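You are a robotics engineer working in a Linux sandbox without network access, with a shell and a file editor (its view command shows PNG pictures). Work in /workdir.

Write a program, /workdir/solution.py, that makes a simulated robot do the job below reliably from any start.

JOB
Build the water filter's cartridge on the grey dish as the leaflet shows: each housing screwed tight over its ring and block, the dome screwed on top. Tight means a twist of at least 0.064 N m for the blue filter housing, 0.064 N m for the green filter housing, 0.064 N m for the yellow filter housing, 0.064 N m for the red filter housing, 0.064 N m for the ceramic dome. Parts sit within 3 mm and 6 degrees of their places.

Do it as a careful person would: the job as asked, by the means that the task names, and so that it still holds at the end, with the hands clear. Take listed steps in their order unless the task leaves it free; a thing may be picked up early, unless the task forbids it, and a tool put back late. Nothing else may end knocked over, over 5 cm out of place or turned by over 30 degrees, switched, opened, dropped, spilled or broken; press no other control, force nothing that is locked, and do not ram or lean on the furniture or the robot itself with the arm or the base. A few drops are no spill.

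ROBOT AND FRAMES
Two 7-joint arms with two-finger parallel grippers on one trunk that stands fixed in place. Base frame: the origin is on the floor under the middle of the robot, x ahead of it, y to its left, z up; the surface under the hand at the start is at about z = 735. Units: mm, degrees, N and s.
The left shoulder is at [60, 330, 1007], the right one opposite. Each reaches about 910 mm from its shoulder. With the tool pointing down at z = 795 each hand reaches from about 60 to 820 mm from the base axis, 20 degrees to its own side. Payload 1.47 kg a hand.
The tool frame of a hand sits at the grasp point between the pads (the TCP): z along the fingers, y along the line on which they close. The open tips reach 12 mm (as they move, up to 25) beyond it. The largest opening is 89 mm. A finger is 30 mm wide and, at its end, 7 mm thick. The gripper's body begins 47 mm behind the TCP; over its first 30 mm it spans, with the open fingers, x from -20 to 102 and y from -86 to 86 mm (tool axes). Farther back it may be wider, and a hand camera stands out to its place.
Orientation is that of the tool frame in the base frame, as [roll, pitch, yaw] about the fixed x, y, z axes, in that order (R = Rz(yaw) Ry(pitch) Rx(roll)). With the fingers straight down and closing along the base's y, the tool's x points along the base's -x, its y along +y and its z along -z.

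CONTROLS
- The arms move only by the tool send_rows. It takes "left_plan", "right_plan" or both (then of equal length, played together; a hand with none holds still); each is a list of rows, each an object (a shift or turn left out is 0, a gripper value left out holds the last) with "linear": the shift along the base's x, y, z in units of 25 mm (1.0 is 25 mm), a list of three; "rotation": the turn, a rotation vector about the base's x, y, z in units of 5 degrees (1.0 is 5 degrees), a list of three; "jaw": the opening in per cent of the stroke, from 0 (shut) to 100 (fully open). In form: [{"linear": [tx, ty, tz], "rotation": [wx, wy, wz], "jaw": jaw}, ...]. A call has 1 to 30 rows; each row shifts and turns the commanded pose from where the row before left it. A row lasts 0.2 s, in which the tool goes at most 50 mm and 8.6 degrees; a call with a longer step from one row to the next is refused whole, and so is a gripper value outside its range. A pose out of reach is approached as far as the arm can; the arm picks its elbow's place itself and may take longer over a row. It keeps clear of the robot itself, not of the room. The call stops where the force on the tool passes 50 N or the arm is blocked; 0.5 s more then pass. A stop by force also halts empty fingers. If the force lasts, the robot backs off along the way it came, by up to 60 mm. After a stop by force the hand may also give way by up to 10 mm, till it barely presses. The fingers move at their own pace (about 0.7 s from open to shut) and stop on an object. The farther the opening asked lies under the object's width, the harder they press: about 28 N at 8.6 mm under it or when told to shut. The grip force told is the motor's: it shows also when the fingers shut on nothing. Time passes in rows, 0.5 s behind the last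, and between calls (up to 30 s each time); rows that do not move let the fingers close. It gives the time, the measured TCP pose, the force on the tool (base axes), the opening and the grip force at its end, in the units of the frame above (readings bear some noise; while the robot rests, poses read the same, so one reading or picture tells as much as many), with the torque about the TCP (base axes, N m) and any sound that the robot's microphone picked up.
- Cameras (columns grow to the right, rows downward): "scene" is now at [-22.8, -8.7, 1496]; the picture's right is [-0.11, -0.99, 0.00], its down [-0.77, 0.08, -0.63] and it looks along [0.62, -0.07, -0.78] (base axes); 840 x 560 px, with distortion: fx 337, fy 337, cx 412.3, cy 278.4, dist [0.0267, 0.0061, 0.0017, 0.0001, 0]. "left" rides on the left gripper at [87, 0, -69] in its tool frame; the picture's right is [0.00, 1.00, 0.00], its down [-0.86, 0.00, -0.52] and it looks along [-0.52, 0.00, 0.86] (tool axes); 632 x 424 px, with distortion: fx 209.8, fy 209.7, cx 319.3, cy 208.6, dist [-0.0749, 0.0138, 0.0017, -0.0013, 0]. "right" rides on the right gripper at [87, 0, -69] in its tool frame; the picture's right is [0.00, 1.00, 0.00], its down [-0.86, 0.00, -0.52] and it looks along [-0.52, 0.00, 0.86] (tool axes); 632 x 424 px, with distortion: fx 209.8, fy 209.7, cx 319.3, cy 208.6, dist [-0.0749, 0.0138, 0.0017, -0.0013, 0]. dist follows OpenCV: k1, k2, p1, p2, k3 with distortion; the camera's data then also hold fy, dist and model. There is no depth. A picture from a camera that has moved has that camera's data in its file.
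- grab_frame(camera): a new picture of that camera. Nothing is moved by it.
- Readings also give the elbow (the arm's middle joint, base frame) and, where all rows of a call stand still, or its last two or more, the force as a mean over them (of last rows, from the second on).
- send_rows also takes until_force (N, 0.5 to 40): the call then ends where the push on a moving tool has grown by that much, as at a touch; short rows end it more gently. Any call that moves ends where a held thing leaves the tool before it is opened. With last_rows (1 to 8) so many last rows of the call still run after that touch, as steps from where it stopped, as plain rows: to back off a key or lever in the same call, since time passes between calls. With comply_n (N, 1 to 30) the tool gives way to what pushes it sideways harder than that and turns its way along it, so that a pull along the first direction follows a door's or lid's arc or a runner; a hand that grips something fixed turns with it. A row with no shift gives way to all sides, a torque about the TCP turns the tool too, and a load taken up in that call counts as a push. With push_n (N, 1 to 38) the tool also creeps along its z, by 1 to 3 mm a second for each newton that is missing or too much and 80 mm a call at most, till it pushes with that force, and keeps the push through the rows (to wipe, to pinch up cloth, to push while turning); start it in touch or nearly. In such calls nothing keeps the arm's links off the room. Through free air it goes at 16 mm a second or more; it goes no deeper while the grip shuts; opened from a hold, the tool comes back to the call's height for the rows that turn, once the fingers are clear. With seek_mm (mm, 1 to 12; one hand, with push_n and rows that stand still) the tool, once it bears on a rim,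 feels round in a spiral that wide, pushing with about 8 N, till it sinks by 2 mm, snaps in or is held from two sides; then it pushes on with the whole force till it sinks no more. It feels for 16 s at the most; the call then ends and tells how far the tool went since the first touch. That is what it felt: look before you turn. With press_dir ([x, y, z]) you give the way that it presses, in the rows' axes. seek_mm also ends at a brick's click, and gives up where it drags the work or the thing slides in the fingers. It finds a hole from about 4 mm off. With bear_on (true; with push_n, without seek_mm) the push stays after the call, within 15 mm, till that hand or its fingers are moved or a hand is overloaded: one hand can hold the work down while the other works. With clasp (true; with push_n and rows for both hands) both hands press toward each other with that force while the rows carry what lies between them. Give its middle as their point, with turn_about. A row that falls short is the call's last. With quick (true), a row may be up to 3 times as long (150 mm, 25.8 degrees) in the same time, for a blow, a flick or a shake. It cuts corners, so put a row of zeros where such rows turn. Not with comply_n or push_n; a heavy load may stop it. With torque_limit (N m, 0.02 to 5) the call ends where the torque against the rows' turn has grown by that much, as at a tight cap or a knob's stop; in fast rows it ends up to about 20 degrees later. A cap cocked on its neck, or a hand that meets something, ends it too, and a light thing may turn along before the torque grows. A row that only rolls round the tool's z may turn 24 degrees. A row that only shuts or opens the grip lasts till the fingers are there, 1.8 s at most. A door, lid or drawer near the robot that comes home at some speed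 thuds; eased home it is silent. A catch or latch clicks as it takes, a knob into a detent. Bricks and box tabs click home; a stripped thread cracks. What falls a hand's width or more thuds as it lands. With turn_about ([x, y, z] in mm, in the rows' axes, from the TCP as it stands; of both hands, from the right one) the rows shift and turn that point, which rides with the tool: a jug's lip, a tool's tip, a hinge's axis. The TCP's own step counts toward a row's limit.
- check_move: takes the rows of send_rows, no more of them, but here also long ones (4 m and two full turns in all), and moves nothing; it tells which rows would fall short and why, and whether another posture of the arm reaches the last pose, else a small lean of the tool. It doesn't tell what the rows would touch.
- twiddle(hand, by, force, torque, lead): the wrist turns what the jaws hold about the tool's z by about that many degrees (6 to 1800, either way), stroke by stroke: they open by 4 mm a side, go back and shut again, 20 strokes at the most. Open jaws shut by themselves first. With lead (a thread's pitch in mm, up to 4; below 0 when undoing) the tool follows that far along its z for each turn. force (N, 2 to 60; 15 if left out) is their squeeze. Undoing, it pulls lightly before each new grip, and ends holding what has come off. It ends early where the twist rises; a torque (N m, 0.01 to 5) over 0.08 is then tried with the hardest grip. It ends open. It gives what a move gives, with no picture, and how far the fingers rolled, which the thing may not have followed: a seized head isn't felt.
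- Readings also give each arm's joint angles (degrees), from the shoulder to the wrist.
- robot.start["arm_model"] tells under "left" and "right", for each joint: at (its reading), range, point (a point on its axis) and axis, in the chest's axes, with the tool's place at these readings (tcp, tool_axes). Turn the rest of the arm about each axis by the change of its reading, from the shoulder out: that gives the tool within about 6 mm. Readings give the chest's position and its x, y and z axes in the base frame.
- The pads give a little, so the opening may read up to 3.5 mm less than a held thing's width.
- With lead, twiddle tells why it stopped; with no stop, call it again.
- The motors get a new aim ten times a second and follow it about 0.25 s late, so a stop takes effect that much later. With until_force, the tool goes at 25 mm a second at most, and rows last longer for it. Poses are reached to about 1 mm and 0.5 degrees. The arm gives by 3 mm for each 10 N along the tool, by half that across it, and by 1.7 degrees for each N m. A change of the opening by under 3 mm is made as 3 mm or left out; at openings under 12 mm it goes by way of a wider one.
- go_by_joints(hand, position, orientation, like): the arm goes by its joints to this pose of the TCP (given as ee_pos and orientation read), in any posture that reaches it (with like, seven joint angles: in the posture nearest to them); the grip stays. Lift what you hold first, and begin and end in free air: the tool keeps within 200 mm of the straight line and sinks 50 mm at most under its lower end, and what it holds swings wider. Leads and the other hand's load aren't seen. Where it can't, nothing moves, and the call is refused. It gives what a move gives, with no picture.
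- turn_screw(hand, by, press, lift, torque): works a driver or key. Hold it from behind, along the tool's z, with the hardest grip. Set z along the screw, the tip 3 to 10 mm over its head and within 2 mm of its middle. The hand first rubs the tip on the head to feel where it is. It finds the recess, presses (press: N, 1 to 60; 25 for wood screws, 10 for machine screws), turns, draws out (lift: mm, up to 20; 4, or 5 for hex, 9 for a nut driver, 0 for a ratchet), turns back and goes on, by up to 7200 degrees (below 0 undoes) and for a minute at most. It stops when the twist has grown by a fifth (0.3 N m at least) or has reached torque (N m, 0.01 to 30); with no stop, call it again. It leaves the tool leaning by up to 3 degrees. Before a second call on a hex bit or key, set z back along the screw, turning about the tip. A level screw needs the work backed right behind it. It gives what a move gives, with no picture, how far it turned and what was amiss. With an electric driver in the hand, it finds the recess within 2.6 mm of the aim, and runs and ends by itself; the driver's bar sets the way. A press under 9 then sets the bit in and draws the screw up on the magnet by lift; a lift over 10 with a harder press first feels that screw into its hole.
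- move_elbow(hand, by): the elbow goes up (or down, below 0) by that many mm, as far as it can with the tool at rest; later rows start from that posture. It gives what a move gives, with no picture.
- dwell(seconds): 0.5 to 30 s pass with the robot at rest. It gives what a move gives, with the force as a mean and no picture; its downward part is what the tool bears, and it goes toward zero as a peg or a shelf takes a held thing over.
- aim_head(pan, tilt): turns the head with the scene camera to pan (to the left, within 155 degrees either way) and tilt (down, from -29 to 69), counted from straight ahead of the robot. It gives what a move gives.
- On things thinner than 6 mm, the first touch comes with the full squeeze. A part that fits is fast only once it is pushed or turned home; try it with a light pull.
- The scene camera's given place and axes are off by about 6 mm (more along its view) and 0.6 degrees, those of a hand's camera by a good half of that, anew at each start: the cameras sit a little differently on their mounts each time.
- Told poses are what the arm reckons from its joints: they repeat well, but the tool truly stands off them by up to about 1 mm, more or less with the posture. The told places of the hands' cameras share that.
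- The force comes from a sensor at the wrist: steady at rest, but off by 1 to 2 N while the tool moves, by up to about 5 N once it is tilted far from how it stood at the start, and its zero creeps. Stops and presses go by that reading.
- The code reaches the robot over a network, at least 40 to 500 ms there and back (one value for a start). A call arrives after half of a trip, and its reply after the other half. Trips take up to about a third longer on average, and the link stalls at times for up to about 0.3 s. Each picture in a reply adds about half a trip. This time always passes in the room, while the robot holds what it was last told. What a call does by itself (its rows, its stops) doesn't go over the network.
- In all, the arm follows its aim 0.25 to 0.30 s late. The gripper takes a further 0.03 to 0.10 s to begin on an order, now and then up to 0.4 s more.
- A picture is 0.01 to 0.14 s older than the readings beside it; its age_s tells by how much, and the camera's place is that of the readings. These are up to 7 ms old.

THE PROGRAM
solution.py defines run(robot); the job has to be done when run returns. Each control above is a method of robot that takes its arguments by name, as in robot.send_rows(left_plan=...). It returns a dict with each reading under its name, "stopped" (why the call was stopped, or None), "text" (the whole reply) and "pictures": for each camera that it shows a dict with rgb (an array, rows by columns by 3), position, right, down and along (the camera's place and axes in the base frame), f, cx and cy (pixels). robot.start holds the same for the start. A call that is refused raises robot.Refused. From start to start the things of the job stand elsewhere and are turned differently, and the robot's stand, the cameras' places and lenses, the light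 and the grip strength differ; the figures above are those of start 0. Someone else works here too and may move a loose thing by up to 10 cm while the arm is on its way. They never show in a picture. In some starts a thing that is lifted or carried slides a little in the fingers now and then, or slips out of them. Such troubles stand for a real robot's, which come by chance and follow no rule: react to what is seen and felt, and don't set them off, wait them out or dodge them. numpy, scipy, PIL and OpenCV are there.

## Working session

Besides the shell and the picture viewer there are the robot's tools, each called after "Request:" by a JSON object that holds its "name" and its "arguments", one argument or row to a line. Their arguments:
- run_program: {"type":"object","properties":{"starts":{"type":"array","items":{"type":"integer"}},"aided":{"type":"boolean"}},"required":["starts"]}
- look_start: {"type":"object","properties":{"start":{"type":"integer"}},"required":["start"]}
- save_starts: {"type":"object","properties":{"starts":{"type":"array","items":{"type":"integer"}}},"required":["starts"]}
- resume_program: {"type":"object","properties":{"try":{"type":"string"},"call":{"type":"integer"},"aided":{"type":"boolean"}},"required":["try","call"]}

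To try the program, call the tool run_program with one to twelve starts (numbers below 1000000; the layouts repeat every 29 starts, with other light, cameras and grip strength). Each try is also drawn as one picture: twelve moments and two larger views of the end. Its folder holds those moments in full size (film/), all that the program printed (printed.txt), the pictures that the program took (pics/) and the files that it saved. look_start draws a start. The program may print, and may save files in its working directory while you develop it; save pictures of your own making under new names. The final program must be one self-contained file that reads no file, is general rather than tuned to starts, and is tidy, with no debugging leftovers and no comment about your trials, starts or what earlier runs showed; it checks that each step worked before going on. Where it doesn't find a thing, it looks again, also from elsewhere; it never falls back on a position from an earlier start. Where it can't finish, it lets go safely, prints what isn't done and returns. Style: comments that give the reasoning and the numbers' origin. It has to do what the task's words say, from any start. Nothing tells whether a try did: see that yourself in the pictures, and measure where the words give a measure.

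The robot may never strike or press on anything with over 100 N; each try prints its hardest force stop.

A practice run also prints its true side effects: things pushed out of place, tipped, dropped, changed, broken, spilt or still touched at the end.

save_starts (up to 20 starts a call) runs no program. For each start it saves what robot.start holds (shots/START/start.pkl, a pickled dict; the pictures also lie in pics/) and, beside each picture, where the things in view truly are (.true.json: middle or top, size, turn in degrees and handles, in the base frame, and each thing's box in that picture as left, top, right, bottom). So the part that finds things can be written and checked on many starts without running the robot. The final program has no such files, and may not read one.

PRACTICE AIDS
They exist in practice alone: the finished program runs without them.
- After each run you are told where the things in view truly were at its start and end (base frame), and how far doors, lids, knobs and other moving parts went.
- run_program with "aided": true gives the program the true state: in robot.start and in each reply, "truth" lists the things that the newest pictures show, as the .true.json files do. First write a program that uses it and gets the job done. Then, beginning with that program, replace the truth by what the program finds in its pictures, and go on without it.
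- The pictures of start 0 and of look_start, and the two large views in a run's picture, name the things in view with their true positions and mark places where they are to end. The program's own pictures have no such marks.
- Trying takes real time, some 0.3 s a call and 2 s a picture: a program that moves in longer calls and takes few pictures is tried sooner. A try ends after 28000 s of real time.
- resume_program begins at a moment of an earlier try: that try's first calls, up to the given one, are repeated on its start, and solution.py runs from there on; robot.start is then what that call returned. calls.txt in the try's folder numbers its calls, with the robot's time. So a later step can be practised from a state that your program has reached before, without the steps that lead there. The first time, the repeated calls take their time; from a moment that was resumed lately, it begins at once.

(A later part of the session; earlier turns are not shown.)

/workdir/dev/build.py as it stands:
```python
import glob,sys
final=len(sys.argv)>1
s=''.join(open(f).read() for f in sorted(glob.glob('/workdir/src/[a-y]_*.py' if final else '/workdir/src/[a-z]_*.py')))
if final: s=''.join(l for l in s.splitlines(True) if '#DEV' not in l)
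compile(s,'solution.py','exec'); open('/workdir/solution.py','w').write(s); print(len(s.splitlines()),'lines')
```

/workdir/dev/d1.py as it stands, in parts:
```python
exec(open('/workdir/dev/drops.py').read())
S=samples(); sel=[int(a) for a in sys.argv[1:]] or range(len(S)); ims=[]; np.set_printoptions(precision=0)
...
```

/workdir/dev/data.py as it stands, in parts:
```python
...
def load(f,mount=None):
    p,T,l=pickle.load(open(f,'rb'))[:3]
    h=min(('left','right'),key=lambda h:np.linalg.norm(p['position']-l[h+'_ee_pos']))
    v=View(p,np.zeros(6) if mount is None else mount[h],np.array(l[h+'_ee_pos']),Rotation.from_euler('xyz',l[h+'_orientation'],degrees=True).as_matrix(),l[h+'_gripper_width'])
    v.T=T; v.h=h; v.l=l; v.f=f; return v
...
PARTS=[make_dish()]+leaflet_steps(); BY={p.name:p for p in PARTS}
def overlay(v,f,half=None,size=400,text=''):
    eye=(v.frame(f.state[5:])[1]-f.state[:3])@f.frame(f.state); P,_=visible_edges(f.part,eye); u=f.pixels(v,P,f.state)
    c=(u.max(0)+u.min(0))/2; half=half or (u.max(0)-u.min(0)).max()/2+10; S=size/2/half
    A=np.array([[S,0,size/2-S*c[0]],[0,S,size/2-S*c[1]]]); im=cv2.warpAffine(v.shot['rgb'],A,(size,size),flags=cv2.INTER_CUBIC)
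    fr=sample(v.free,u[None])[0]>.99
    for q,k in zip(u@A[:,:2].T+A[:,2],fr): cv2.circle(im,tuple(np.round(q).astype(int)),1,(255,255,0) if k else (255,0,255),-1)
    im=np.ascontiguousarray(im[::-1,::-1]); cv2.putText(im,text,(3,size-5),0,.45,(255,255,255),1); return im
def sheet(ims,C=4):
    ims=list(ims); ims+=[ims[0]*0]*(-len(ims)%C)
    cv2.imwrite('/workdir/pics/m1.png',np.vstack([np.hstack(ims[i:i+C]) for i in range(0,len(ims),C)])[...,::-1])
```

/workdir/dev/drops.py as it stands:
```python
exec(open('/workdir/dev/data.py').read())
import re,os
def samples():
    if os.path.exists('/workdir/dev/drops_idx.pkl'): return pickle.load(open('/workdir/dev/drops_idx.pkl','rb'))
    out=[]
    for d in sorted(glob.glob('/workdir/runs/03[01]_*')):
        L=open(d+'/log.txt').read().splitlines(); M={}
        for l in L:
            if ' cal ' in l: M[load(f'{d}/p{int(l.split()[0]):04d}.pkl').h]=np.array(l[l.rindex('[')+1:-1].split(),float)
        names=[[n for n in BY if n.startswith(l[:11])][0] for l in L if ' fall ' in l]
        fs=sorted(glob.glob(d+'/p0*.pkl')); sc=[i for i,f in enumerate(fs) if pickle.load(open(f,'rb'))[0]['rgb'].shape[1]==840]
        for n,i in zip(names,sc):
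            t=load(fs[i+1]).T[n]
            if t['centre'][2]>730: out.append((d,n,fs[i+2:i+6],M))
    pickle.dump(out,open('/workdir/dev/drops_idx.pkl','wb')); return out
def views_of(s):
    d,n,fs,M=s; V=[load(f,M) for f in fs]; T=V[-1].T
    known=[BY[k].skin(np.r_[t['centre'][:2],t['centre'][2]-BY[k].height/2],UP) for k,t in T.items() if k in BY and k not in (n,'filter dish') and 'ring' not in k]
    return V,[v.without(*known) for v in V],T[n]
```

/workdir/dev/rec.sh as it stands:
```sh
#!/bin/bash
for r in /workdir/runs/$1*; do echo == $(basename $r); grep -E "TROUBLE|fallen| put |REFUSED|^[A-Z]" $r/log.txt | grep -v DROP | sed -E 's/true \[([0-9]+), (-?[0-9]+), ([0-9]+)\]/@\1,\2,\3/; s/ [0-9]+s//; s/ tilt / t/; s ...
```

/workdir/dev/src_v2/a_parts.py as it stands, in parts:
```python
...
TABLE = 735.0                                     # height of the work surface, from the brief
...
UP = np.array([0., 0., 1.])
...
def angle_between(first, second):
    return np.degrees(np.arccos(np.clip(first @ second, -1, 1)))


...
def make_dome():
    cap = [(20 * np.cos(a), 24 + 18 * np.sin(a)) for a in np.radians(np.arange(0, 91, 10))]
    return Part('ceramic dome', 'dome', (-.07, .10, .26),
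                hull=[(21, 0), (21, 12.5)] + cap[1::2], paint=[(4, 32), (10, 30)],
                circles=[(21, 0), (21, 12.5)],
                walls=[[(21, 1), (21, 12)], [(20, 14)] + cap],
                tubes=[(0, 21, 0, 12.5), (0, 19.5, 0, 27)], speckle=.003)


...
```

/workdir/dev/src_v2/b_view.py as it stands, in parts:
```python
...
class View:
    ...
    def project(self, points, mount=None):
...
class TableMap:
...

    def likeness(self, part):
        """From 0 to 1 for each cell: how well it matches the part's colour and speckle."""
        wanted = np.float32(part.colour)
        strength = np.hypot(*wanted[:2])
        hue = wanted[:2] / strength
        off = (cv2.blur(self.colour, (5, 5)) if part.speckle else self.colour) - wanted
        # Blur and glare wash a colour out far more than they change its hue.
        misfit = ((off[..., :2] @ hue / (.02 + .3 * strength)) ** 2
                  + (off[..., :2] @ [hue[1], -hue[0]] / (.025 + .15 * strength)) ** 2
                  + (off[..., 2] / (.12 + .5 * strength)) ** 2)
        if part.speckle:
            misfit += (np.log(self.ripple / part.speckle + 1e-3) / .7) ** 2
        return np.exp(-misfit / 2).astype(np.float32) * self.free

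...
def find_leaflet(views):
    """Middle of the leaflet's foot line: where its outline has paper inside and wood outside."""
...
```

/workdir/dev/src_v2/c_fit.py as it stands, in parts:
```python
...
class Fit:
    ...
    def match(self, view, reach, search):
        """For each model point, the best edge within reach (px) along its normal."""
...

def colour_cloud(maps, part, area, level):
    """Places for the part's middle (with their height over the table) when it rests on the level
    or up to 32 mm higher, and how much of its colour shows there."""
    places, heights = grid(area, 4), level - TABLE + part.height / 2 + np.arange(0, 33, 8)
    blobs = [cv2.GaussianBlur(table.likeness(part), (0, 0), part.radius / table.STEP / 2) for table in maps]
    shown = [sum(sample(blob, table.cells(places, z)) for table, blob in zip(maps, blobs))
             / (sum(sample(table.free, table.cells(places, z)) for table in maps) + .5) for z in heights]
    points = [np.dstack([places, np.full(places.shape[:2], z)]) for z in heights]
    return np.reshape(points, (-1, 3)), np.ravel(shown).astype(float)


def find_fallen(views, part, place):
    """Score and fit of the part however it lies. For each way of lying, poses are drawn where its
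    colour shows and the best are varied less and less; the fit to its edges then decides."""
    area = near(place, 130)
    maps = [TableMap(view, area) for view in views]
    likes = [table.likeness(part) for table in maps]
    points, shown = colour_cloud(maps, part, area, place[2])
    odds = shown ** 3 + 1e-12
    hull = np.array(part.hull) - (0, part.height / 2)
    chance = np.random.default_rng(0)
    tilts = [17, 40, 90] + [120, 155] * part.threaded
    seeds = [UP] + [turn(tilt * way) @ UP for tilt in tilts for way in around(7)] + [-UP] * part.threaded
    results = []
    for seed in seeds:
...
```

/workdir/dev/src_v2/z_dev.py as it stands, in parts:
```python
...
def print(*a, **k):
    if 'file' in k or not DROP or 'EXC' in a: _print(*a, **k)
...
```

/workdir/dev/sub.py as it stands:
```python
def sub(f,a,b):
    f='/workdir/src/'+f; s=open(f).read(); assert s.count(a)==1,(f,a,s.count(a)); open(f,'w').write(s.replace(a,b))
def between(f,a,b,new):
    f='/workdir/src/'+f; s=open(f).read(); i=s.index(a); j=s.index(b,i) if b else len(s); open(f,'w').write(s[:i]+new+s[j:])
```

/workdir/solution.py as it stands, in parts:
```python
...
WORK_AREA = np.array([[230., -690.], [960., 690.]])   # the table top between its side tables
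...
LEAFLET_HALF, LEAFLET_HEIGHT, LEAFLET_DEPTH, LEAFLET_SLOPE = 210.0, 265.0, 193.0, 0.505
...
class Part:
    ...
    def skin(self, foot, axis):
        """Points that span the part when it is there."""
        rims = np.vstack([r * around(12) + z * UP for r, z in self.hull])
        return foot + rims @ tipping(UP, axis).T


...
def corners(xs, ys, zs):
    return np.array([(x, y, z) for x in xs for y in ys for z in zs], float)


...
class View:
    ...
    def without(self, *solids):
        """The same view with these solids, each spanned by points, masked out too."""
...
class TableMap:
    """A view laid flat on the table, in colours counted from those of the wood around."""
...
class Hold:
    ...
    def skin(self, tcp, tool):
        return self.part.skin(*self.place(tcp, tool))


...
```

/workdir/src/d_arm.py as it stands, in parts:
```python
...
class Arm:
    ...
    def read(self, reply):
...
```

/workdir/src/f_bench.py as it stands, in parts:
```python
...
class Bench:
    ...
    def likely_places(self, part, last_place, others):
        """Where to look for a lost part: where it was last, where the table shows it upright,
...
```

Request:
{"name": "run_program", "arguments": {
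  "starts": [3,17,22,26],
  "aided": true
}}

```text
start 3: the program ran to its end; ended at 4588 s after 2429 calls; force stops 0; side effects: none; picture: runs/035_start3/film.png
truly, at the start (base frame, mm): filter dish middle [601.0, -34.0, 749.0], turned -94.0 degrees; blue sealing ring middle [729.0, -255.0, 751.0], turned -90.0 degrees; mineral stone block middle [621.0, -341.0, 747.0], turned 94.0 degrees; green sealing ring middle [729.0, -80.0, 751.0], turned -90.0 degrees; coral sand block middle [483.0, -267.0, 747.0], turned -35.0 degrees; yellow sealing ring middle [729.0, -340.0, 751.0], turned -90.0 degrees; carbon block middle [462.0, -150.0, 747.0], turned 63.0 degrees; red sealing ring middle [729.0, -165.0, 751.0], turned -90.0 degrees; resin block middle [405.0, -262.0, 747.0], turned 93.0 degrees; blue filter housing middle [425.0, -20.0, 754.0], turned -115.0 degrees; green filter housing middle [377.0, 267.0, 754.0], turned 151.0 degrees; yellow filter housing middle [542.0, 384.0, 754.0], turned 53.0 degrees; red filter housing middle [524.0, 197.0, 754.0], turned 8.0 degrees; ceramic dome middle [603.0, -188.0, 756.0], turned -111.0 degrees; wooden drainer middle [729.0, -210.0, 742.0], turned -90.0 degrees
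truly, at the end (base frame, mm): filter dish middle [600.0, -33.0, 749.0], turned -94.0 degrees; blue sealing ring middle [600.0, -32.0, 753.0], turned -73.0 degrees; mineral stone block middle [600.0, -33.0, 763.0], turned 92.0 degrees; green sealing ring middle [600.0, -33.0, 785.0], turned -100.0 degrees; coral sand block middle [599.0, -32.0, 795.0], turned -122.0 degrees; yellow sealing ring middle [600.0, -32.0, 816.0], turned -89.0 degrees; red sealing ring middle [600.0, -32.0, 847.0], turned -103.0 degrees; blue filter housing middle [600.0, -33.0, 775.0], turned 158.0 degrees; green filter housing middle [600.0, -33.0, 806.0], turned 23.0 degrees; yellow filter housing middle [600.0, -33.0, 838.0], turned 79.0 degrees; red filter housing middle [600.0, -33.0, 869.0], turned -6.0 degrees; ceramic dome middle [580.0, -185.0, 756.0], turned -50.0 degrees

start 17: the program ran to its end; ended at 2373 s after 1177 calls; force stops 0; side effects: none; picture: runs/035_start17/film.png
truly, at the start (base frame, mm): filter dish middle [422.0, 61.0, 749.0], turned 71.0 degrees; blue sealing ring middle [699.0, -145.0, 751.0], turned -89.0 degrees; mineral stone block middle [599.0, -199.0, 747.0], turned 11.0 degrees; green sealing ring middle [697.0, 30.0, 751.0], turned -89.0 degrees; coral sand block middle [553.0, -314.0, 747.0], turned 19.0 degrees; yellow sealing ring middle [701.0, -230.0, 751.0], turned -89.0 degrees; carbon block middle [454.0, -238.0, 747.0], turned 151.0 degrees; red sealing ring middle [698.0, -55.0, 751.0], turned -89.0 degrees; resin block middle [533.0, -148.0, 747.0], turned -172.0 degrees; blue filter housing middle [601.0, 260.0, 754.0], turned 169.0 degrees; green filter housing middle [588.0, 119.0, 754.0], turned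 103.0 degrees; yellow filter housing middle [478.0, 361.0, 754.0], turned 173.0 degrees; red filter housing middle [703.0, 236.0, 754.0], turned -145.0 degrees; ceramic dome middle [567.0, -80.0, 756.0], turned -117.0 degrees; wooden drainer middle [699.0, -100.0, 742.0], turned -89.0 degrees; leaflet middle [889.0, 22.0, 868.0], turned -91.0 degrees
truly, at the end (base frame, mm): filter dish middle [421.0, 60.0, 749.0], turned 71.0 degrees; blue sealing ring middle [420.0, 60.0, 753.0], turned -86.0 degrees; mineral stone block middle [421.0, 61.0, 763.0], turned -130.0 degrees; green sealing ring middle [420.0, 60.0, 785.0], turned -71.0 degrees; coral sand block middle [420.0, 61.0, 795.0], turned -107.0 degrees; yellow sealing ring middle [421.0, 60.0, 816.0], turned -95.0 degrees; carbon block middle [421.0, 61.0, 826.0], turned 123.0 degrees; red sealing ring middle [420.0, 60.0, 847.0], turned -90.0 degrees; resin block middle [421.0, 60.0, 857.0], turned 15.0 degrees; blue filter housing middle [421.0, 60.0, 775.0], turned -176.0 degrees; green filter housing middle [421.0, 60.0, 806.0], turned 126.0 degrees; yellow filter housing middle [421.0, 60.0, 838.0], turned 170.0 degrees; red filter housing middle [421.0, 60.0, 869.0], turned 104.0 degrees; ceramic dome middle [421.0, 60.0, 897.0], turned -80.0 degrees

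start 22: the program ran to its end; ended at 1882 s after 1005 calls; force stops 0; side effects: none; picture: runs/035_start22/film.png
truly, at the start (base frame, mm): filter dish middle [601.0, 31.0, 749.0], turned -89.0 degrees; blue sealing ring middle [729.0, -247.0, 751.0], turned -90.0 degrees; mineral stone block middle [393.0, -92.0, 747.0], turned 17.0 degrees; green sealing ring middle [730.0, -72.0, 751.0], turned -90.0 degrees; coral sand block middle [426.0, -243.0, 747.0], turned -130.0 degrees; yellow sealing ring middle [729.0, -332.0, 751.0], turned -90.0 degrees; carbon block middle [578.0, -281.0, 747.0], turned -150.0 degrees; red sealing ring middle [730.0, -157.0, 751.0], turned -90.0 degrees; resin block middle [470.0, -80.0, 747.0], turned -152.0 degrees; blue filter housing middle [542.0, 173.0, 754.0], turned -48.0 degrees; green filter housing middle [711.0, 283.0, 754.0], turned 113.0 degrees; yellow filter housing middle [478.0, 298.0, 754.0], turned -172.0 degrees; red filter housing middle [627.0, 333.0, 754.0], turned 3.0 degrees; ceramic dome middle [533.0, -131.0, 756.0], turned 11.0 degrees; jug collar middle [414.0, -995.0, 744.0], turned -98.0 degrees
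truly, at the end (base frame, mm): filter dish middle [601.0, 31.0, 749.0], turned -90.0 degrees; blue sealing ring middle [601.0, 30.0, 753.0], turned -68.0 degrees; mineral stone block middle [600.0, 31.0, 763.0], turned 38.0 degrees; green sealing ring middle [600.0, 31.0, 785.0], turned -81.0 degrees; yellow sealing ring middle [600.0, 31.0, 816.0], turned -77.0 degrees; red sealing ring middle [600.0, 30.0, 847.0], turned -94.0 degrees; blue filter housing middle [601.0, 31.0, 775.0], turned 32.0 degrees; green filter housing middle [601.0, 31.0, 806.0], turned 26.0 degrees; yellow filter housing middle [601.0, 31.0, 838.0], turned 49.0 degrees; red filter housing middle [601.0, 31.0, 869.0], turned -87.0 degrees; ceramic dome middle [601.0, 31.0, 897.0], turned 24.0 degrees

start 26: the program ran to its end; ended at 1753 s after 981 calls; force stops 0; side effects: none; picture: runs/035_start26/film.png
truly, at the start (base frame, mm): filter dish middle [590.0, -49.0, 749.0], turned -81.0 degrees; blue sealing ring middle [729.0, -255.0, 751.0], turned -90.0 degrees; mineral stone block middle [572.0, 123.0, 747.0], turned -167.0 degrees; green sealing ring middle [729.0, -80.0, 751.0], turned -90.0 degrees; coral sand block middle [424.0, -85.0, 747.0], turned -93.0 degrees; yellow sealing ring middle [729.0, -340.0, 751.0], turned -90.0 degrees; carbon block middle [561.0, -276.0, 747.0], turned -26.0 degrees; red sealing ring middle [729.0, -165.0, 751.0], turned -90.0 degrees; resin block middle [628.0, -289.0, 747.0], turned -92.0 degrees; blue filter housing middle [689.0, 192.0, 754.0], turned 16.0 degrees; green filter housing middle [709.0, 334.0, 754.0], turned -92.0 degrees; yellow filter housing middle [589.0, 259.0, 754.0], turned 88.0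 degrees; red filter housing middle [403.0, 84.0, 754.0], turned 145.0 degrees; ceramic dome middle [613.0, -420.0, 756.0], turned -149.0 degrees; wooden drainer middle [729.0, -210.0, 742.0], turned -90.0 degrees
truly, at the end (base frame, mm): filter dish middle [589.0, -49.0, 749.0], turned -81.0 degrees; blue sealing ring middle [589.0, -50.0, 753.0], turned -88.0 degrees; mineral stone block middle [588.0, -50.0, 763.0], turned 178.0 degrees; green sealing ring middle [588.0, -50.0, 785.0], turned -105.0 degrees; coral sand block middle [589.0, -49.0, 795.0], turned -77.0 degrees; yellow sealing ring middle [589.0, -50.0, 816.0], turned -112.0 degrees; carbon block middle [588.0, -50.0, 826.0], turned -1.0 degrees; red sealing ring middle [588.0, -50.0, 847.0], turned -113.0 degrees; blue filter housing middle [589.0, -49.0, 775.0], turned 110.0 degrees; green filter housing middle [589.0, -49.0, 806.0], turned 165.0 degrees; yellow filter housing middle [589.0, -49.0, 838.0], turned 131.0 degrees; red filter housing middle [589.0, -49.0, 869.0], turned 15.0 degrees; ceramic dome middle [589.0, -49.0, 897.0], turned -112.0 degrees
```

```bash
cd /workdir; dev/rec.sh 035 | cut -c1-100; tail -n 2 runs/035*/printed.txt
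```

```text
== 035_start17
129 mineral block @692,-180,749 t180 0.57 [-0.9 1.3 0.5] 2.61
183 blue housing @542,267,735 t180 0.64 [-0.1 -0.7 -0.8] 180.00
193 put blue housing @439,222,733 t90 err [0.9 0.5 -0.0]
206 blue housing @439,222,733 t90 0.48 [0.3 -0.6 -1.0] 90.66
215 put blue housing @426,223,735 t0 err [0.3 0.1 1.0]
351 coral block @657,-268,733 t166 0.62 [-0.5 0.0 -0.8] 13.46
409 green housing @509,157,735 t180 0.53 [0.1 -0.6 -0.7] 180.00
420 put green housing @435,229,725 t90 err [0.9 0.5 0.0]
433 green housing @435,229,725 t90 0.45 [0.0 -0.9 -1.8] 90.50
444 put green housing @410,216,735 t0 err [0.3 0.1 1.0]
586 carbon block @481,-296,728 t90 0.63 [-0.07 -0.16 -0.43] 88.31
596 put carbon block @402,-100,735 t180 err [0.3 -0.1 1.0]
653 yellow housing @444,359,735 t180 0.52 [0.5 0.3 -0.6] 180.00
666 put yellow housing @437,228,729 t90 err [0.9 0.5 -0.0]
684 yellow housing @437,228,729 t90 0.45 [-0.7 -0.1 -1.0] 90.99
695 put yellow housing @410,219,735 t0 err [0.3 0.1 1.0]
842 resin block @645,-107,735 t180 0.59 [-0.27 0.30 0.26] 2.74
895 red housing @643,256,727 t118 0.52 [-0.1 -0.1 -0.9] 117.73
906 put red housing @405,208,732 t90 err [-0.9 -0.5 -0.0]
925 red housing @405,208,732 t90 0.47 [-0.4 -0.3 -2.0] 89.87
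936 put red housing @420,212,735 t0 err [0.3 0.1 1.0]
1037 ceramic dome @406,-42,724 t98 0.18 [30.6 3.3 31.7] 21.13
1094 ceramic dome @406,-42,724 t98 0.51 [-0.6 0.1 0.8] 95.36
1111 put ceramic dome @412,219,735 t0 err [0.3 0.1 1.0]
== 035_start22
158 blue housing @456,189,735 t180 0.60 [0.1 -0.1 -0.8] 180.00
168 put blue housing @446,86,724 t90 err [-0.5 -0.9 0.0]
181 blue housing @446,86,724 t90 0.46 [-0.26 0.05 -0.57] 90.61
192 put blue housing @469,107,735 t0 err [0.2 0.3 0.9]
333 coral block @472,-289,735 t0 0.61 [-0.5 -0.2 0.8] 0.68
393 green housing @639,285,735 t180 0.58 [-0.0 -0.1 -0.7] 180.00
404 put green housing @462,77,724 t90 err [-0.5 -0.9 0.0]
420 green housing @462,77,724 t90 0.40 [-0.2 -0.5 -1.5] 90.41
431 put green housing @465,107,735 t0 err [0.2 0.3 1.0]
563 carbon block @674,-233,735 t180 0.59 [-0.9 -0.7 0.6] 0.00
616 yellow housing @421,297,735 t180 0.48 [-0.02 0.59 -0.11] 180.00
627 put yellow housing @451,84,730 t90 err [-0.5 -0.9 0.0]
643 yellow housing @451,84,730 t90 0.33 [0.1 0.3 -1.1] 91.00
654 put yellow housing @455,94,735 t0 err [-0.2 -0.3 1.0]
792 resin block @508,-47,735 t0 0.62 [-0.50 0.24 0.34] 3.09
843 red housing @553,326,721 t118 0.42 [-0.6 -0.4 -1.3] 119.00
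854 put red housing @448,83,727 t90 err [-0.5 -0.9 0.0]
873 red housing @448,83,727 t90 0.42 [-0.4 -0.3 -1.0] 90.99
884 put red housing @457,97,735 t0 err [-0.2 -0.3 1.0]
== 035_start26
165 blue housing @587,194,735 t180 0.53 [0.4 1.1 -0.3] 180.00
175 put blue housing @547,118,729 t90 err [0.4 0.9 -0.0]
188 blue housing @547,118,729 t90 0.43 [0.5 0.6 -0.5] 90.85
202 put blue housing @482,-195,735 t0 err [0.1 0.3 1.0]
349 coral block @444,-121,735 t0 0.62 [-1.2 -0.2 0.3] 1.70
406 green housing @640,335,735 t180 0.54 [-0.4 1.1 -1.2] 180.00
417 put green housing @435,-139,724 t90 err [-0.1 -1.0 0.0]
434 green housing @435,-139,724 t90 0.46 [-0.0 -0.0 -1.2] 90.69
446 put green housing @422,-58,735 t0 err [-0.2 -0.2 1.0]
583 carbon block @582,-275,735 t0 0.70 [-0.03 0.17 0.38] 0.50
635 yellow housing @454,242,735 t0 0.33 [3.2 0.9 1.9] 0.00
761 resin block @684,-285,734 t19 0.65 [-0.40 -0.24 -0.28] 17.04
815 red housing @360,29,735 t180 0.54 [-0.0 0.8 -0.5] 179.89
828 put red housing @556,107,733 t90 err [0.9 0.3 0.0]
845 red housing @556,107,733 t90 0.45 [0.3 0.5 -1.7] 90.81
856 put red housing @540,99,735 t0 err [0.3 0.1 1.0]
== 035_start3
130 mineral block @627,-335,735 t0 0.38 [0.6 1.3 0.6] 2.56
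180 blue housing @371,-64,735 t180 0.54 [0.0 0.9 -0.8] 180.00
193 put blue housing @513,87,735 t180 err [0.6 0.8 0.0]
209 blue housing @513,87,735 t180 0.58 [0.4 -0.7 -1.1] 180.00
220 put blue housing @472,53,728 t90 err [0.6 0.8 -0.0]
233 blue housing @472,53,728 t90 0.43 [-0.2 -0.3 -0.9] 90.65
248 put blue housing @466,45,735 t0 err [0.2 0.2 1.0]
381 coral block @602,-256,735 t180 0.56 [-0.03 0.11 0.21] 2.91
442 green housing @375,186,735 t180 0.49 [0.4 -0.7 -0.7] 180.00
453 put green housing @469,58,727 t90 err [0.6 0.8 0.0]
469 green housing @469,58,727 t90 0.37 [-0.3 -1.2 -1.7] 90.85
483 put green housing @452,34,735 t0 err [0.2 0.2 1.0]
627 carbon block @530,-102,735 t180 0.66 [-0.46 0.15 0.13] 2.61
682 yellow housing @480,376,735 t180 0.43 [1.3 -0.5 -2.2] 177.59
693 put yellow housing @470,53,725 t90 err [0.6 0.8 -0.0]
709 yellow housing @470,53,725 t90 0.39 [-0.5 -0.2 -1.3] 90.69
721 put yellow housing @464,42,735 t0 err [0.2 0.2 1.0]
856 resin block @511,-313,730 t90 0.53 [-1.0 0.3 0.1] 91.47
869 put resin block @440,-39,735 t0 err [-0.2 0.3 0.9]
929 red housing @378,235,735 t0 0.21 [30.4 -14.0 25.3] 39.48
990 red housing @378,235,735 t0 0.41 [0.11 -0.10 -0.50] 0.92
1082 ceramic dome @580,-185,729 t166 0.15 [-3.6 -5.1 4.2] 133.79
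1139 ceramic dome @580,-185,729 t166 0.18 [243.4 355.1 31.6] 19.83
1152 ceramic dome @580,-185,729 t166 0.12 [239.7 283.7 15.9] 13.66
1166 ceramic dome @580,-185,729 t166 0.16 [239.3 206.1 18.9] 40.70
1180 ceramic dome @580,-185,729 t166 0.18 [236.1 359.4 5.4] 12.38
1180 !! ceramic dome @580,-185,729 t166 it is not in sight
1206 ceramic dome @580,-185,729 t166 0.10 [-2.2 -2.3 8.8] 0.00
1263 ceramic dome @580,-185,729 t166 0.17 [242.9 355.2 29.8] 20.78
1276 ceramic dome @580,-185,729 t166 0.11 [237.8 302.6 10.5] 65.90
1290 ceramic dome @580,-185,729 t166 0.15 [239.4 203.3 22.4] 43.57
1304 ceramic dome @580,-185,729 t166 0.10 [450.5 -56.3 13.1] 31.92
1304 !! ceramic dome @580,-185,729 t166 it is not in sight
1326 ceramic dome @580,-185,729 t166 0.12 [0.2 8.5 30.1] 21.77
1388 ceramic dome @580,-185,729 t166 0.18 [242.6 355.2 29.7] 21.94
1401 ceramic dome @580,-185,729 t166 0.12 [236.1 284.4 5.0] 13.34
1415 ceramic dome @580,-185,729 t166 0.16 [239.0 208.0 14.0] 43.53
1429 ceramic dome @580,-185,729 t166 0.18 [244.0 353.3 36.3] 45.73
1429 !! ceramic dome @580,-185,729 t166 it is not in sight
1455 ceramic dome @580,-185,729 t166 0.19 [-0.5 1.4 -0.5] 165.11
1512 ceramic dome @580,-185,729 t166 0.16 [229.5 354.5 7.9] 81.75
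1525 ceramic dome @580,-185,729 t166 0.11 [236.2 284.3 4.4] 13.29
1539 ceramic dome @580,-185,729 t166 0.16 [238.9 212.2 11.3] 25.74
1552 ceramic dome @580,-185,729 t166 0.11 [271.7 46.5 8.4] 91.32
1552 !! ceramic dome @580,-185,729 t166 it is not in sight
1574 ceramic dome @580,-185,729 t166 0.12 [-0.3 0.4 2.9] 18.89
1633 ceramic dome @580,-185,729 t166 0.16 [237.5 353.7 29.4] 111.40
1646 ceramic dome @580,-185,729 t166 0.11 [236.2 284.4 5.1] 13.09
1660 ceramic dome @580,-185,729 t166 0.16 [234.4 212.3 11.1] 73.27
1673 ceramic dome @580,-185,729 t166 0.12 [273.4 49.7 8.5] 82.68
1673 !! ceramic dome @580,-185,729 t166 it is not in sight
1695 ceramic dome @580,-185,729 t166 0.11 [1.5 5.8 31.3] 10.44
1757 ceramic dome @580,-185,729 t166 0.17 [230.4 354.3 10.2] 82.94
1770 ceramic dome @580,-185,729 t166 0.13 [236.3 283.9 5.9] 13.66
1784 ceramic dome @580,-185,729 t166 0.16 [239.4 206.2 18.8] 42.80
1799 ceramic dome @580,-185,729 t166 0.17 [236.4 358.9 6.3] 12.63
1799 !! ceramic dome @580,-185,729 t166 it is not in sight
1825 ceramic dome @580,-185,729 t166 0.13 [-2.1 2.9 9.4] 27.88
1882 ceramic dome @580,-185,729 t166 0.16 [242.1 354.4 37.9] 117.27
1895 ceramic dome @580,-185,729 t166 0.12 [235.7 285.1 3.5] 14.35
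1909 ceramic dome @580,-185,729 t166 0.16 [239.0 202.0 28.5] 28.07
1923 ceramic dome @580,-185,729 t166 0.18 [236.0 359.1 6.9] 12.52
1923 !! ceramic dome @580,-185,729 t166 it is not in sight
1949 ceramic dome @580,-185,729 t166 0.12 [-0.3 8.7 28.8] 24.18
2006 ceramic dome @580,-185,729 t166 0.16 [237.7 354.0 33.0] 110.46
2019 ceramic dome @580,-185,729 t166 0.13 [236.9 283.2 12.1] 11.67
2033 ceramic dome @580,-185,729 t166 0.16 [238.8 207.8 14.8] 42.44
2046 ceramic dome @580,-185,729 t166 0.11 [271.3 47.4 4.8] 97.12
2046 !! ceramic dome @580,-185,729 t166 it is not in sight
2068 ceramic dome @580,-185,729 t166 0.18 [6.6 4.8 28.3] 16.18
2130 ceramic dome @580,-185,729 t166 0.16 [237.8 353.5 31.2] 111.25
2143 ceramic dome @580,-185,729 t166 0.13 [235.9 283.8 5.4] 12.44
2157 ceramic dome @580,-185,729 t166 0.16 [238.7 201.9 29.6] 28.75
2171 ceramic dome @580,-185,729 t166 0.17 [236.1 361.4 8.6] 10.54
2171 !! ceramic dome @580,-185,729 t166 it is not in sight
2197 ceramic dome @580,-185,729 t166 0.23 [-0.5 1.2 -0.8] 165.12
2254 ceramic dome @580,-185,729 t166 0.16 [244.1 354.9 31.9] 21.52
2267 ceramic dome @580,-185,729 t166 0.12 [235.9 283.6 4.8] 13.13
2282 ceramic dome @580,-185,729 t166 0.16 [239.0 203.9 21.5] 43.20
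2297 ceramic dome @580,-185,729 t166 0.18 [235.9 360.0 5.5] 11.10
2297 !! ceramic dome @580,-185,729 t166 it is not in sight
2323 ceramic dome @580,-185,729 t166 0.17 [6.6 4.8 28.2] 16.06
2380 ceramic dome @580,-185,729 t166 0.16 [244.8 355.1 35.5] 19.78
2393 ceramic dome @580,-185,729 t166 0.11 [236.7 283.7 5.9] 13.24
2408 ceramic dome @580,-185,729 t166 0.16 [239.4 -28.9 5.9] 22.69
2422 ceramic dome @580,-185,729 t166 0.17 [244.2 353.6 38.2] 50.10
2422 !! ceramic dome @580,-185,729 t166 it is not in sight
==> runs/035_start17/printed.txt <==

==> runs/035_start22/printed.txt <==

==> runs/035_start26/printed.txt <==

==> runs/035_start3/printed.txt <==
```

```bash
cd /workdir && cat > dev/d3.py <<'E'
exec(open('/workdir/dev/drops.py').read())
def new_samples(pattern):
    out=[]
    for d in sorted(glob.glob('/workdir/runs/'+pattern)):
        L=open(d+'/log.txt').read().splitlines(); M={}
        for l in L:
            if ' cal ' in l: M[load(f'{d}/p{int(l.split()[0]):04d}.pkl').h]=np.array(l[l.rindex('[')+1:-1].split(),float)
        fs=sorted(glob.glob(d+'/p[0-9]*.pkl'))
        for l in L:
            m=re.match(r'(\d+) \d+s fallen (\w+) (\w+) true .*? tilt \d+ ([\d.]+) \[(.*?)\]',l)
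            if m:
                i=fs.index(f'{d}/p{int(m[1]):04d}.pkl'); n=[p.name for p in PARTS if p.name.startswith(m[2]) and p.kind==m[3]][0]
                out.append(((d,n,fs[i-3:i+1],M),np.array(m[5].split(),float),float(m[4])))
    return out
E
cat > /tmp/q.py <<'E'
exec(open('/workdir/dev/d3.py').read())
S=[s for s in new_samples('035_start3') if s[0][1]=='ceramic dome' and s[0][2][-1].endswith('2197.pkl')]
s,place,sc=S[0]; V,W,t=views_of(s); part=BY[s[1]]
sc,f=find_fallen(W,part,place); print(sc,f.support,f.foot,f.axis)
ims=[overlay(v,f,half=45,size=300) for v in V]
f.part=replace(part,circles=[(.1,0)],walls=[])
ims+=[overlay(v,f,half=45,size=300) for v in V]
sheet(ims,4)
E
python3 /tmp/q.py
```

```text
0.13651851297678158 0.516590966475686 [ 584.25 -181.37  774.87] [ 0.20  0.14  0.97]Traceback (most recent call last):
  File "/tmp/q.py", line 7, in <module>
    ims+=[overlay(v,f,half=45,size=300) for v in V]
          ~~~~~~~^^^^^^^^^^^^^^^^^^^^^^
  File "<string>", line 14, in overlay
    return umr_maximum(a, axis, None, out, keepdims, initial, where)
ValueError: zero-size array to reduction operation maximum which has no identity
```

View /workdir/pics/m1.png

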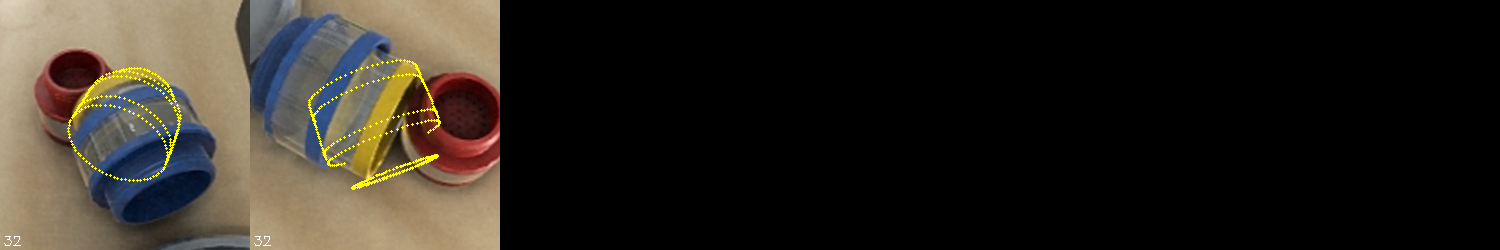

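```bash
cd /workdir && cat > /tmp/q.py <<'E'
exec(open('/workdir/dev/d3.py').read())
S=[s for s in new_samples('035_start3') if s[0][1]=='ceramic dome' and s[0][2][-1].endswith('2197.pkl')]+[s for s in new_samples('035_start17') if s[0][2][-1].endswith('1094.pkl')]
ims=[]
for s,place,sc in S:
    V,W,t=views_of(s)
    for v in V:
        c=v.project(np.array(t['centre'],float)); half=40; k=300/2/half
        ims.append(cv2.warpAffine(v.shot['rgb'],np.array([[k,0,150-k*c[0]],[0,k,150-k*c[1]]]),(300,300),flags=cv2.INTER_CUBIC))
sheet(ims,4)
E
python3 /tmp/q.py
```

```text
(no output)
```

View /workdir/pics/m1.png

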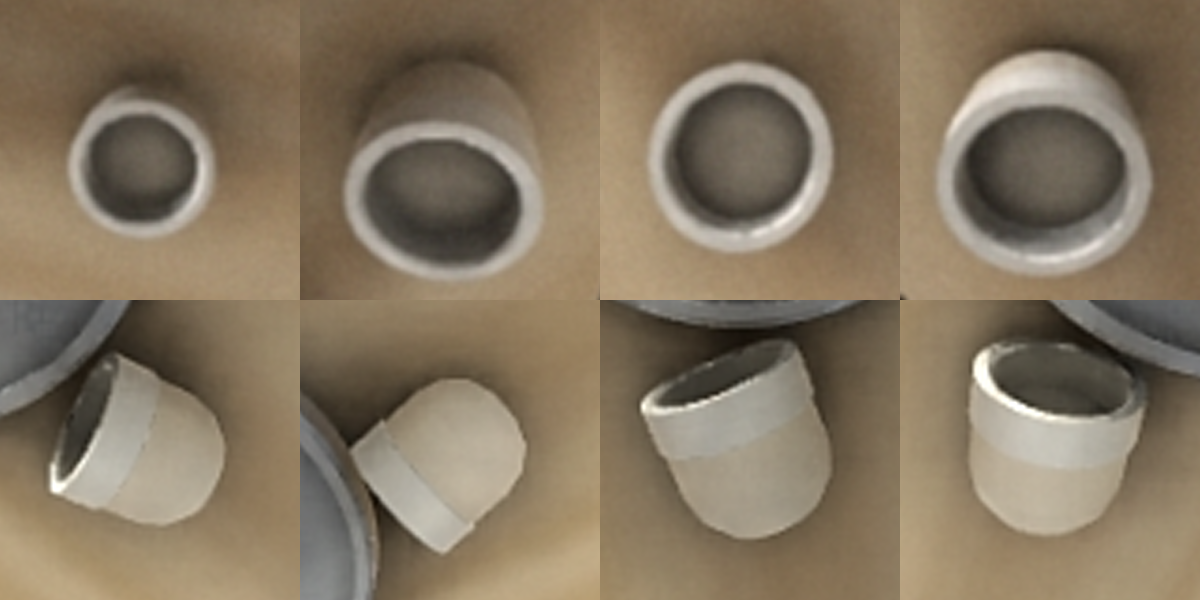

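```bash
cd /workdir && nproc && cat > /tmp/e4.py <<'E'
exec(open('/workdir/dev/sub.py').read())
sub('a_parts.py','circles=[(21, 0), (21, 12.5)],','circles=[(17, 0), (21, 0), (21, 12.5)],')
sub('b_view.py','''    def likeness(self, part):
        """From 0 to 1 for each cell: how well it matches the part's colour and speckle."""
''','''    def likeness(self, part, shade=0.0):
        """From 0 to 1 for each cell: how well it matches the part's colour and speckle.
        It may be darker by shade."""
''')
sub('b_view.py','''        # Blur and glare wash''','''        off[..., 2] -= np.clip(off[..., 2], -shade, 0)
        # Blur and glare wash''')
sub('c_fit.py','''def colour_cloud(maps, part, area, level):''','''def fallen_likeness(table, part):
    """On its head the dome shows only its hollow, which is about half as bright."""
    return table.likeness(part, shade=.55 * (part.kind == 'dome'))


def colour_cloud(maps, part, area, level):''')
sub('c_fit.py','cv2.GaussianBlur(table.likeness(part),','cv2.GaussianBlur(fallen_likeness(table, part),')
sub('c_fit.py','likes = [table.likeness(part) for','likes = [fallen_likeness(table, part) for')
E
python3 /tmp/e4.py; cat > dev/d1.py <<'E'
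exec(open('/workdir/dev/d3.py').read())
from multiprocessing import Pool
cv2.setNumThreads(1)
S=[(s,None,0) for s in samples()]+new_samples('03[2459]_*')+new_samples('04*')
kinds=sys.argv[1].split(',')
idx=[i for i,s in enumerate(S) if BY[s[0][1]].kind in kinds]
def work(i):
    s,place,old=S[i]; V,W,t=views_of(s); part=BY[s[1]]
    if place is None: place=np.r_[np.array(t['centre'][:2])+[20,-30],TABLE]
    sc,f=find_fallen(W,part,place)
    e=f.foot+f.axis*part.height/2-t['centre']; tilt=angle_between(f.axis,UP); dt=tilt-t['tilt'] if part.threaded else min(tilt,180-tilt)-min(t['tilt'],180-t['tilt'])
    there=np.abs(place[:2]-t['centre'][:2]).max()<125
    return i,s[1],there,sc,old,np.linalg.norm(e),dt,t['tilt'],np.linalg.norm(place[:2]-t['centre'][:2])
R=Pool(3).map(work,idx)
good=[r for r in R if r[5]<3.5 and abs(r[6])<7]
print('good',len(good),np.sort([r[3] for r in good])[:12])
print('absent',np.sort([r[3] for r in R if not r[2] and r not in good])[::-1][:12])
for r in R:
    if r[2] and r not in good: print('BAD',r[0],r[1],'%.2f old %.2f e %.1f dt %.0f tilt %.0f off %.0f'%r[3:])
E
time OMP_NUM_THREADS=1 python3 dev/d1.py dome
```

```text
2
good 16 [ 0.41  0.42  0.42  0.43  0.43  0.43  0.43  0.43  0.44  0.44  0.44  0.48]
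absent [ 0.23  0.20  0.19  0.18  0.18  0.18  0.18  0.17  0.17  0.17  0.17  0.17]
real	6m41.394s
user	12m34.925s
sys	0m0.848s
```

```bash
cd /workdir && cat > /tmp/e5.py <<'E'
exec(open('/workdir/dev/sub.py').read())
between('f_bench.py','        area = WORK_AREA + [[-40','        for _ in range(3):\n            peak','''        area = WORK_AREA + [[-40, -100], [40, 100]]       # it may have rolled to the very edge
        sheet = corners((0,), (-LEAFLET_HALF, LEAFLET_HALF), (0, LEAFLET_HEIGHT))
        sheet[:, 0] = sheet[:, 2] * LEAFLET_SLOPE
        decoys = others + [self.leaflet + sheet]          # the leaflet pictures all the parts
        decoys += [other.skin(other.foot, UP) for other in self.built[1:]]
        maps = [TableMap(view.without(*decoys), area) for view in views]
        points, shown = colour_cloud(maps, part, area, TABLE)
''')
E
python3 /tmp/e5.py; python3 dev/build.py final; awk 'length>100{print FILENAME":"FNR": "length}' src/[a-y]*.py | wc -l; grep -v '#DEV' src/[a-y]*.py -h | awk 'length>100'; python3 -m pyflakes solution.py 2>&1 | head
```

```text
1428 lines
53
    return np.stack(np.meshgrid(*(np.arange(*span, step) for span in area.T)), -1).astype(np.float32)
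        self.ripple = cv2.GaussianBlur(np.abs(ripple - cv2.GaussianBlur(ripple, (0, 0), 2)), (0, 0), 1.5)
        """Score (outline times colour) of the part standing at each place, and the weight it has."""
        outward = np.dstack([ways + 0 * rays[..., :1], (rays[..., :2] * ways).sum(2) / -rays[..., 2]])
        r, z = np.split(hull[(np.dstack([(outward * radial).sum(2), along]) @ hull.T).argmax(2)], 2, 2)
        inside = cells(1 - 2.3 / part.radius) if part.kind == 'ring' else np.hstack([cells(.3), cells(.7)])
        return np.maximum(outline, 0) * np.sqrt(paint) * (1 - spill), np.clip(2 * seen / len(ways) - .7, 0, 1)
        spots += [(inset + rise * (LEAFLET_SLOPE - 1), y, rise, inset) for y in range(-190, 191, 20)]
        paper = (np.clip(table.colour[..., :2] @ np.float32([-.5, .86]) / .12, 0, 1) - .5) * table.free
        cosine = (r + slope * (eye[2] - z)) / (np.hypot(*eye[:2]) + 1e-6)   # the ray grazes the wall
    edges = (edges - .7 * cv2.GaussianBlur(edges, (0, 0), 2.5)) * view.free[..., None]   # not shading
                weights = .4 * strength / (1 + (errors / (reach / 4 if stage or again else 30)) ** 2)
    blobs = [cv2.GaussianBlur(fallen_likeness(table, part), (0, 0), part.radius / table.STEP / 2) for table in maps]
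             / (sum(sample(table.free, table.cells(places, z)) for table in maps) + .5) for z in heights]
    seeds = [UP] + [turn(tilt * way) @ UP for tilt in tilts for way in around(7)] + [-UP] * part.threaded
        middles, axes = points[chance.choice(len(points), 1500, p=odds / odds.sum())], np.tile(seed, (1500, 1))
            middles[:, 2] = np.maximum(middles[:, 2], depths.max(1))      # nothing is under the table
            scores, weights = np.stack([table.evidence_tipped(part, like, middles[:, None], axes[:, None])
        self.shoulder = np.add(robot.start['arm_model'][side]['point'][0], robot.start['chest position'])
        self.tool = Rotation.from_euler('xyz', reply[f'{self.side}_orientation'], degrees=True).as_matrix()
        """About the angle of the last joint, which is zero with the camera away from the shoulder."""
        along = min((span ** 2 + self.FOREARM ** 2 - self.UPPER_ARM ** 2) / (2 * span), self.FOREARM)
        swing = (self.twist(*goal) - self.twist(*start) + self.bearing(last) - self.bearing(first)) * UP
                                np.linalg.norm(swing + tilt) / 8, 1e-6)))     # a row turns 8.6 at most
        return [(first + (last - first) * share, turn(swing * share) @ turn(tilt * share) @ first_tool)
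        stopped = self.follow([(centre + turn(-done * UP) @ (self.aim - centre), turn(-done * UP) @ self.aim_tool)
                  press_dir=[0, 0, -1], turn_about=((centre - self.tcp) * [1, 1, 0]).tolist(), **options)
HOVER = 55.0                     # over a grip: the tips clear the tallest part, and the view is close
    """The tool's pose that has the tips on either side of a place, their lowest corners level with it."""
    across = -13 * np.clip(lean / RING_LEAN, -1, 1)      # where the place crosses the tips' 30 mm edge
        tcp, tool = tip_pose(lowest * UP, width, heading, lean, side * (part.radius - RING_WALL / 2))
        """Zero for a pose with room all round and well within reach, above 100 for a doubtful one."""
        """Go up, across and down, so high that even a stack moved by 100 mm meanwhile is cleared."""
        guesses = [before] + [foot for _, foot in find_parts([view], [self.dish], near(before, 130), 3).values()]
            views = [self.look_at(place + 35 * UP, *viewpoint).without(*others) for viewpoint in VIEWPOINTS]
            onward = min(self.awkwardness(arm, grip_pose(part, seat, arm.bearing(seat) + twist, lean),
                                          width, self.built + [part]) for twist in range(-90, 91, 30))
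                cost += 60 * sum(np.linalg.norm(tcp - place) < 15 and abs(tool[:, 1] @ axes[:, 1]) > .9
        if score < .25 or fit.support < .4:       # a part that stands there has 0.35 and 0.5 or more
        if not (1.2 < arm.width < 7 if part.kind == 'ring' else -4 < arm.width - grip_width(part) < 2):
            arm, hold.pose_for(seat, arm.bearing(seat) + twist), open_width(hold.part), self.built), twist)
        return arm.bearing(seat) + twist if cost < 100 and LEAN_RANGE[0] < hold.lean < LEAN_RANGE[1] else None
        view, leeway = (view, [3, 3, 1, 6, 6]) if hold.part.kind == 'ring' else (view.unmasked(), [3, 3])
        if fit.support > .33:        # a true fit has 0.4 or more; else the grip's own reckoning stands
            if self.measure_stack(view if part.kind == 'ring' else view.without(hold.skin(arm.tcp, arm.tool))):
        """The least lean at which the hand can swing round the part, and its first and last heading."""
            arm = min(self.arms, key=lambda arm: (self.reach_round(arm, part)[0], arm is not self.arm))
            self.travel(*tip_pose(self.seat(part) + (part.height + 45) * UP, 89, (first + last) / 2, lean))
            if self.measure_stack(arm.look().without(part.skin(self.seat(part), UP) if part.kind != 'ring' else None)):
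        arm.go((np.r_[arm.aim[:2], max(arm.aim[2], tcp[2] + 35)], arm.aim_tool), (tcp + 35 * UP, tool))
        """Turn the part clockwise, stroke by stroke, till the twist is there and it is right down."""
python3.13: No module named pyflakes
```

```bash
cd /workdir && cat > /tmp/q.py <<'E'
exec(open('/workdir/dev/d3.py').read())
# colour search from survey views, for the cases where the part had rolled away
for run,last,name in (('035_start3',1082,'ceramic dome'),('035_start17',1037,'ceramic dome'),('034_start12',1015,'ceramic dome'),('034_start12',451,'green filter housing'),('035_start3',929,'red filter housing'),('032_start8',595,'carbon block')):
    (d,n,fs,M),place,_=[s for s in new_samples(run) if s[0][2][-1].endswith('%04d.pkl'%last)][0]
    al=sorted(glob.glob(d+'/p[0-9]*.pkl')); i=al.index(fs[-1]); V=[load(f,M) for f in al[i+1:i+9]]; T=V[-1].T
    class B(Bench):
        def __init__(s): s.dish=BY['filter dish']; s.dish.foot=np.r_[T['filter dish']['centre'][:2],TABLE]; s.k=0
        def survey_views(s,a): s.k+=4; return V[s.k-4:s.k]
    b=B(); k=PARTS.index(BY[name]); b.built=PARTS[:k]; b.loose=PARTS[k:]
    for p in PARTS[1:]: p.foot=np.r_[T[p.name]['centre'][:2],T[p.name]['centre'][2]-p.height/2]
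    b.leaflet=find_leaflet(V[:4]); others=[o.skin(o.foot,UP) for o in b.loose[1:] if o.kind!='ring']
    print(run,name,T[name]['centre'],[p[:2].astype(int).tolist() for p in b.likely_places(BY[name],None,others)])
E
python3 /tmp/q.py
```

```text
035_start3 ceramic dome [580.0, -185.0, 756.0] [[812, 174], [894, -230], [902, -790], [910, -690]]
035_start17 ceramic dome [406.0, -42.0, 754.0] [[404, -39], [910, -146], [454, 70], [406, -42]]
034_start12 ceramic dome [305.0, 220.0, 754.0] [[305, 225], [822, -182], [314, 218], [814, 238]]
034_start12 green filter housing [404.0, 177.0, 763.0] [[404, 177], [390, 178], [438, 90], [534, -186]]
035_start3 red filter housing [378.0, 235.0, 754.0] [[380, 234], [382, 234], [426, 142], [718, -282]]
032_start8 carbon block [665.0, -270.0, 747.0] [[665, -270], [666, -270], [190, 86], [190, 338]]
```

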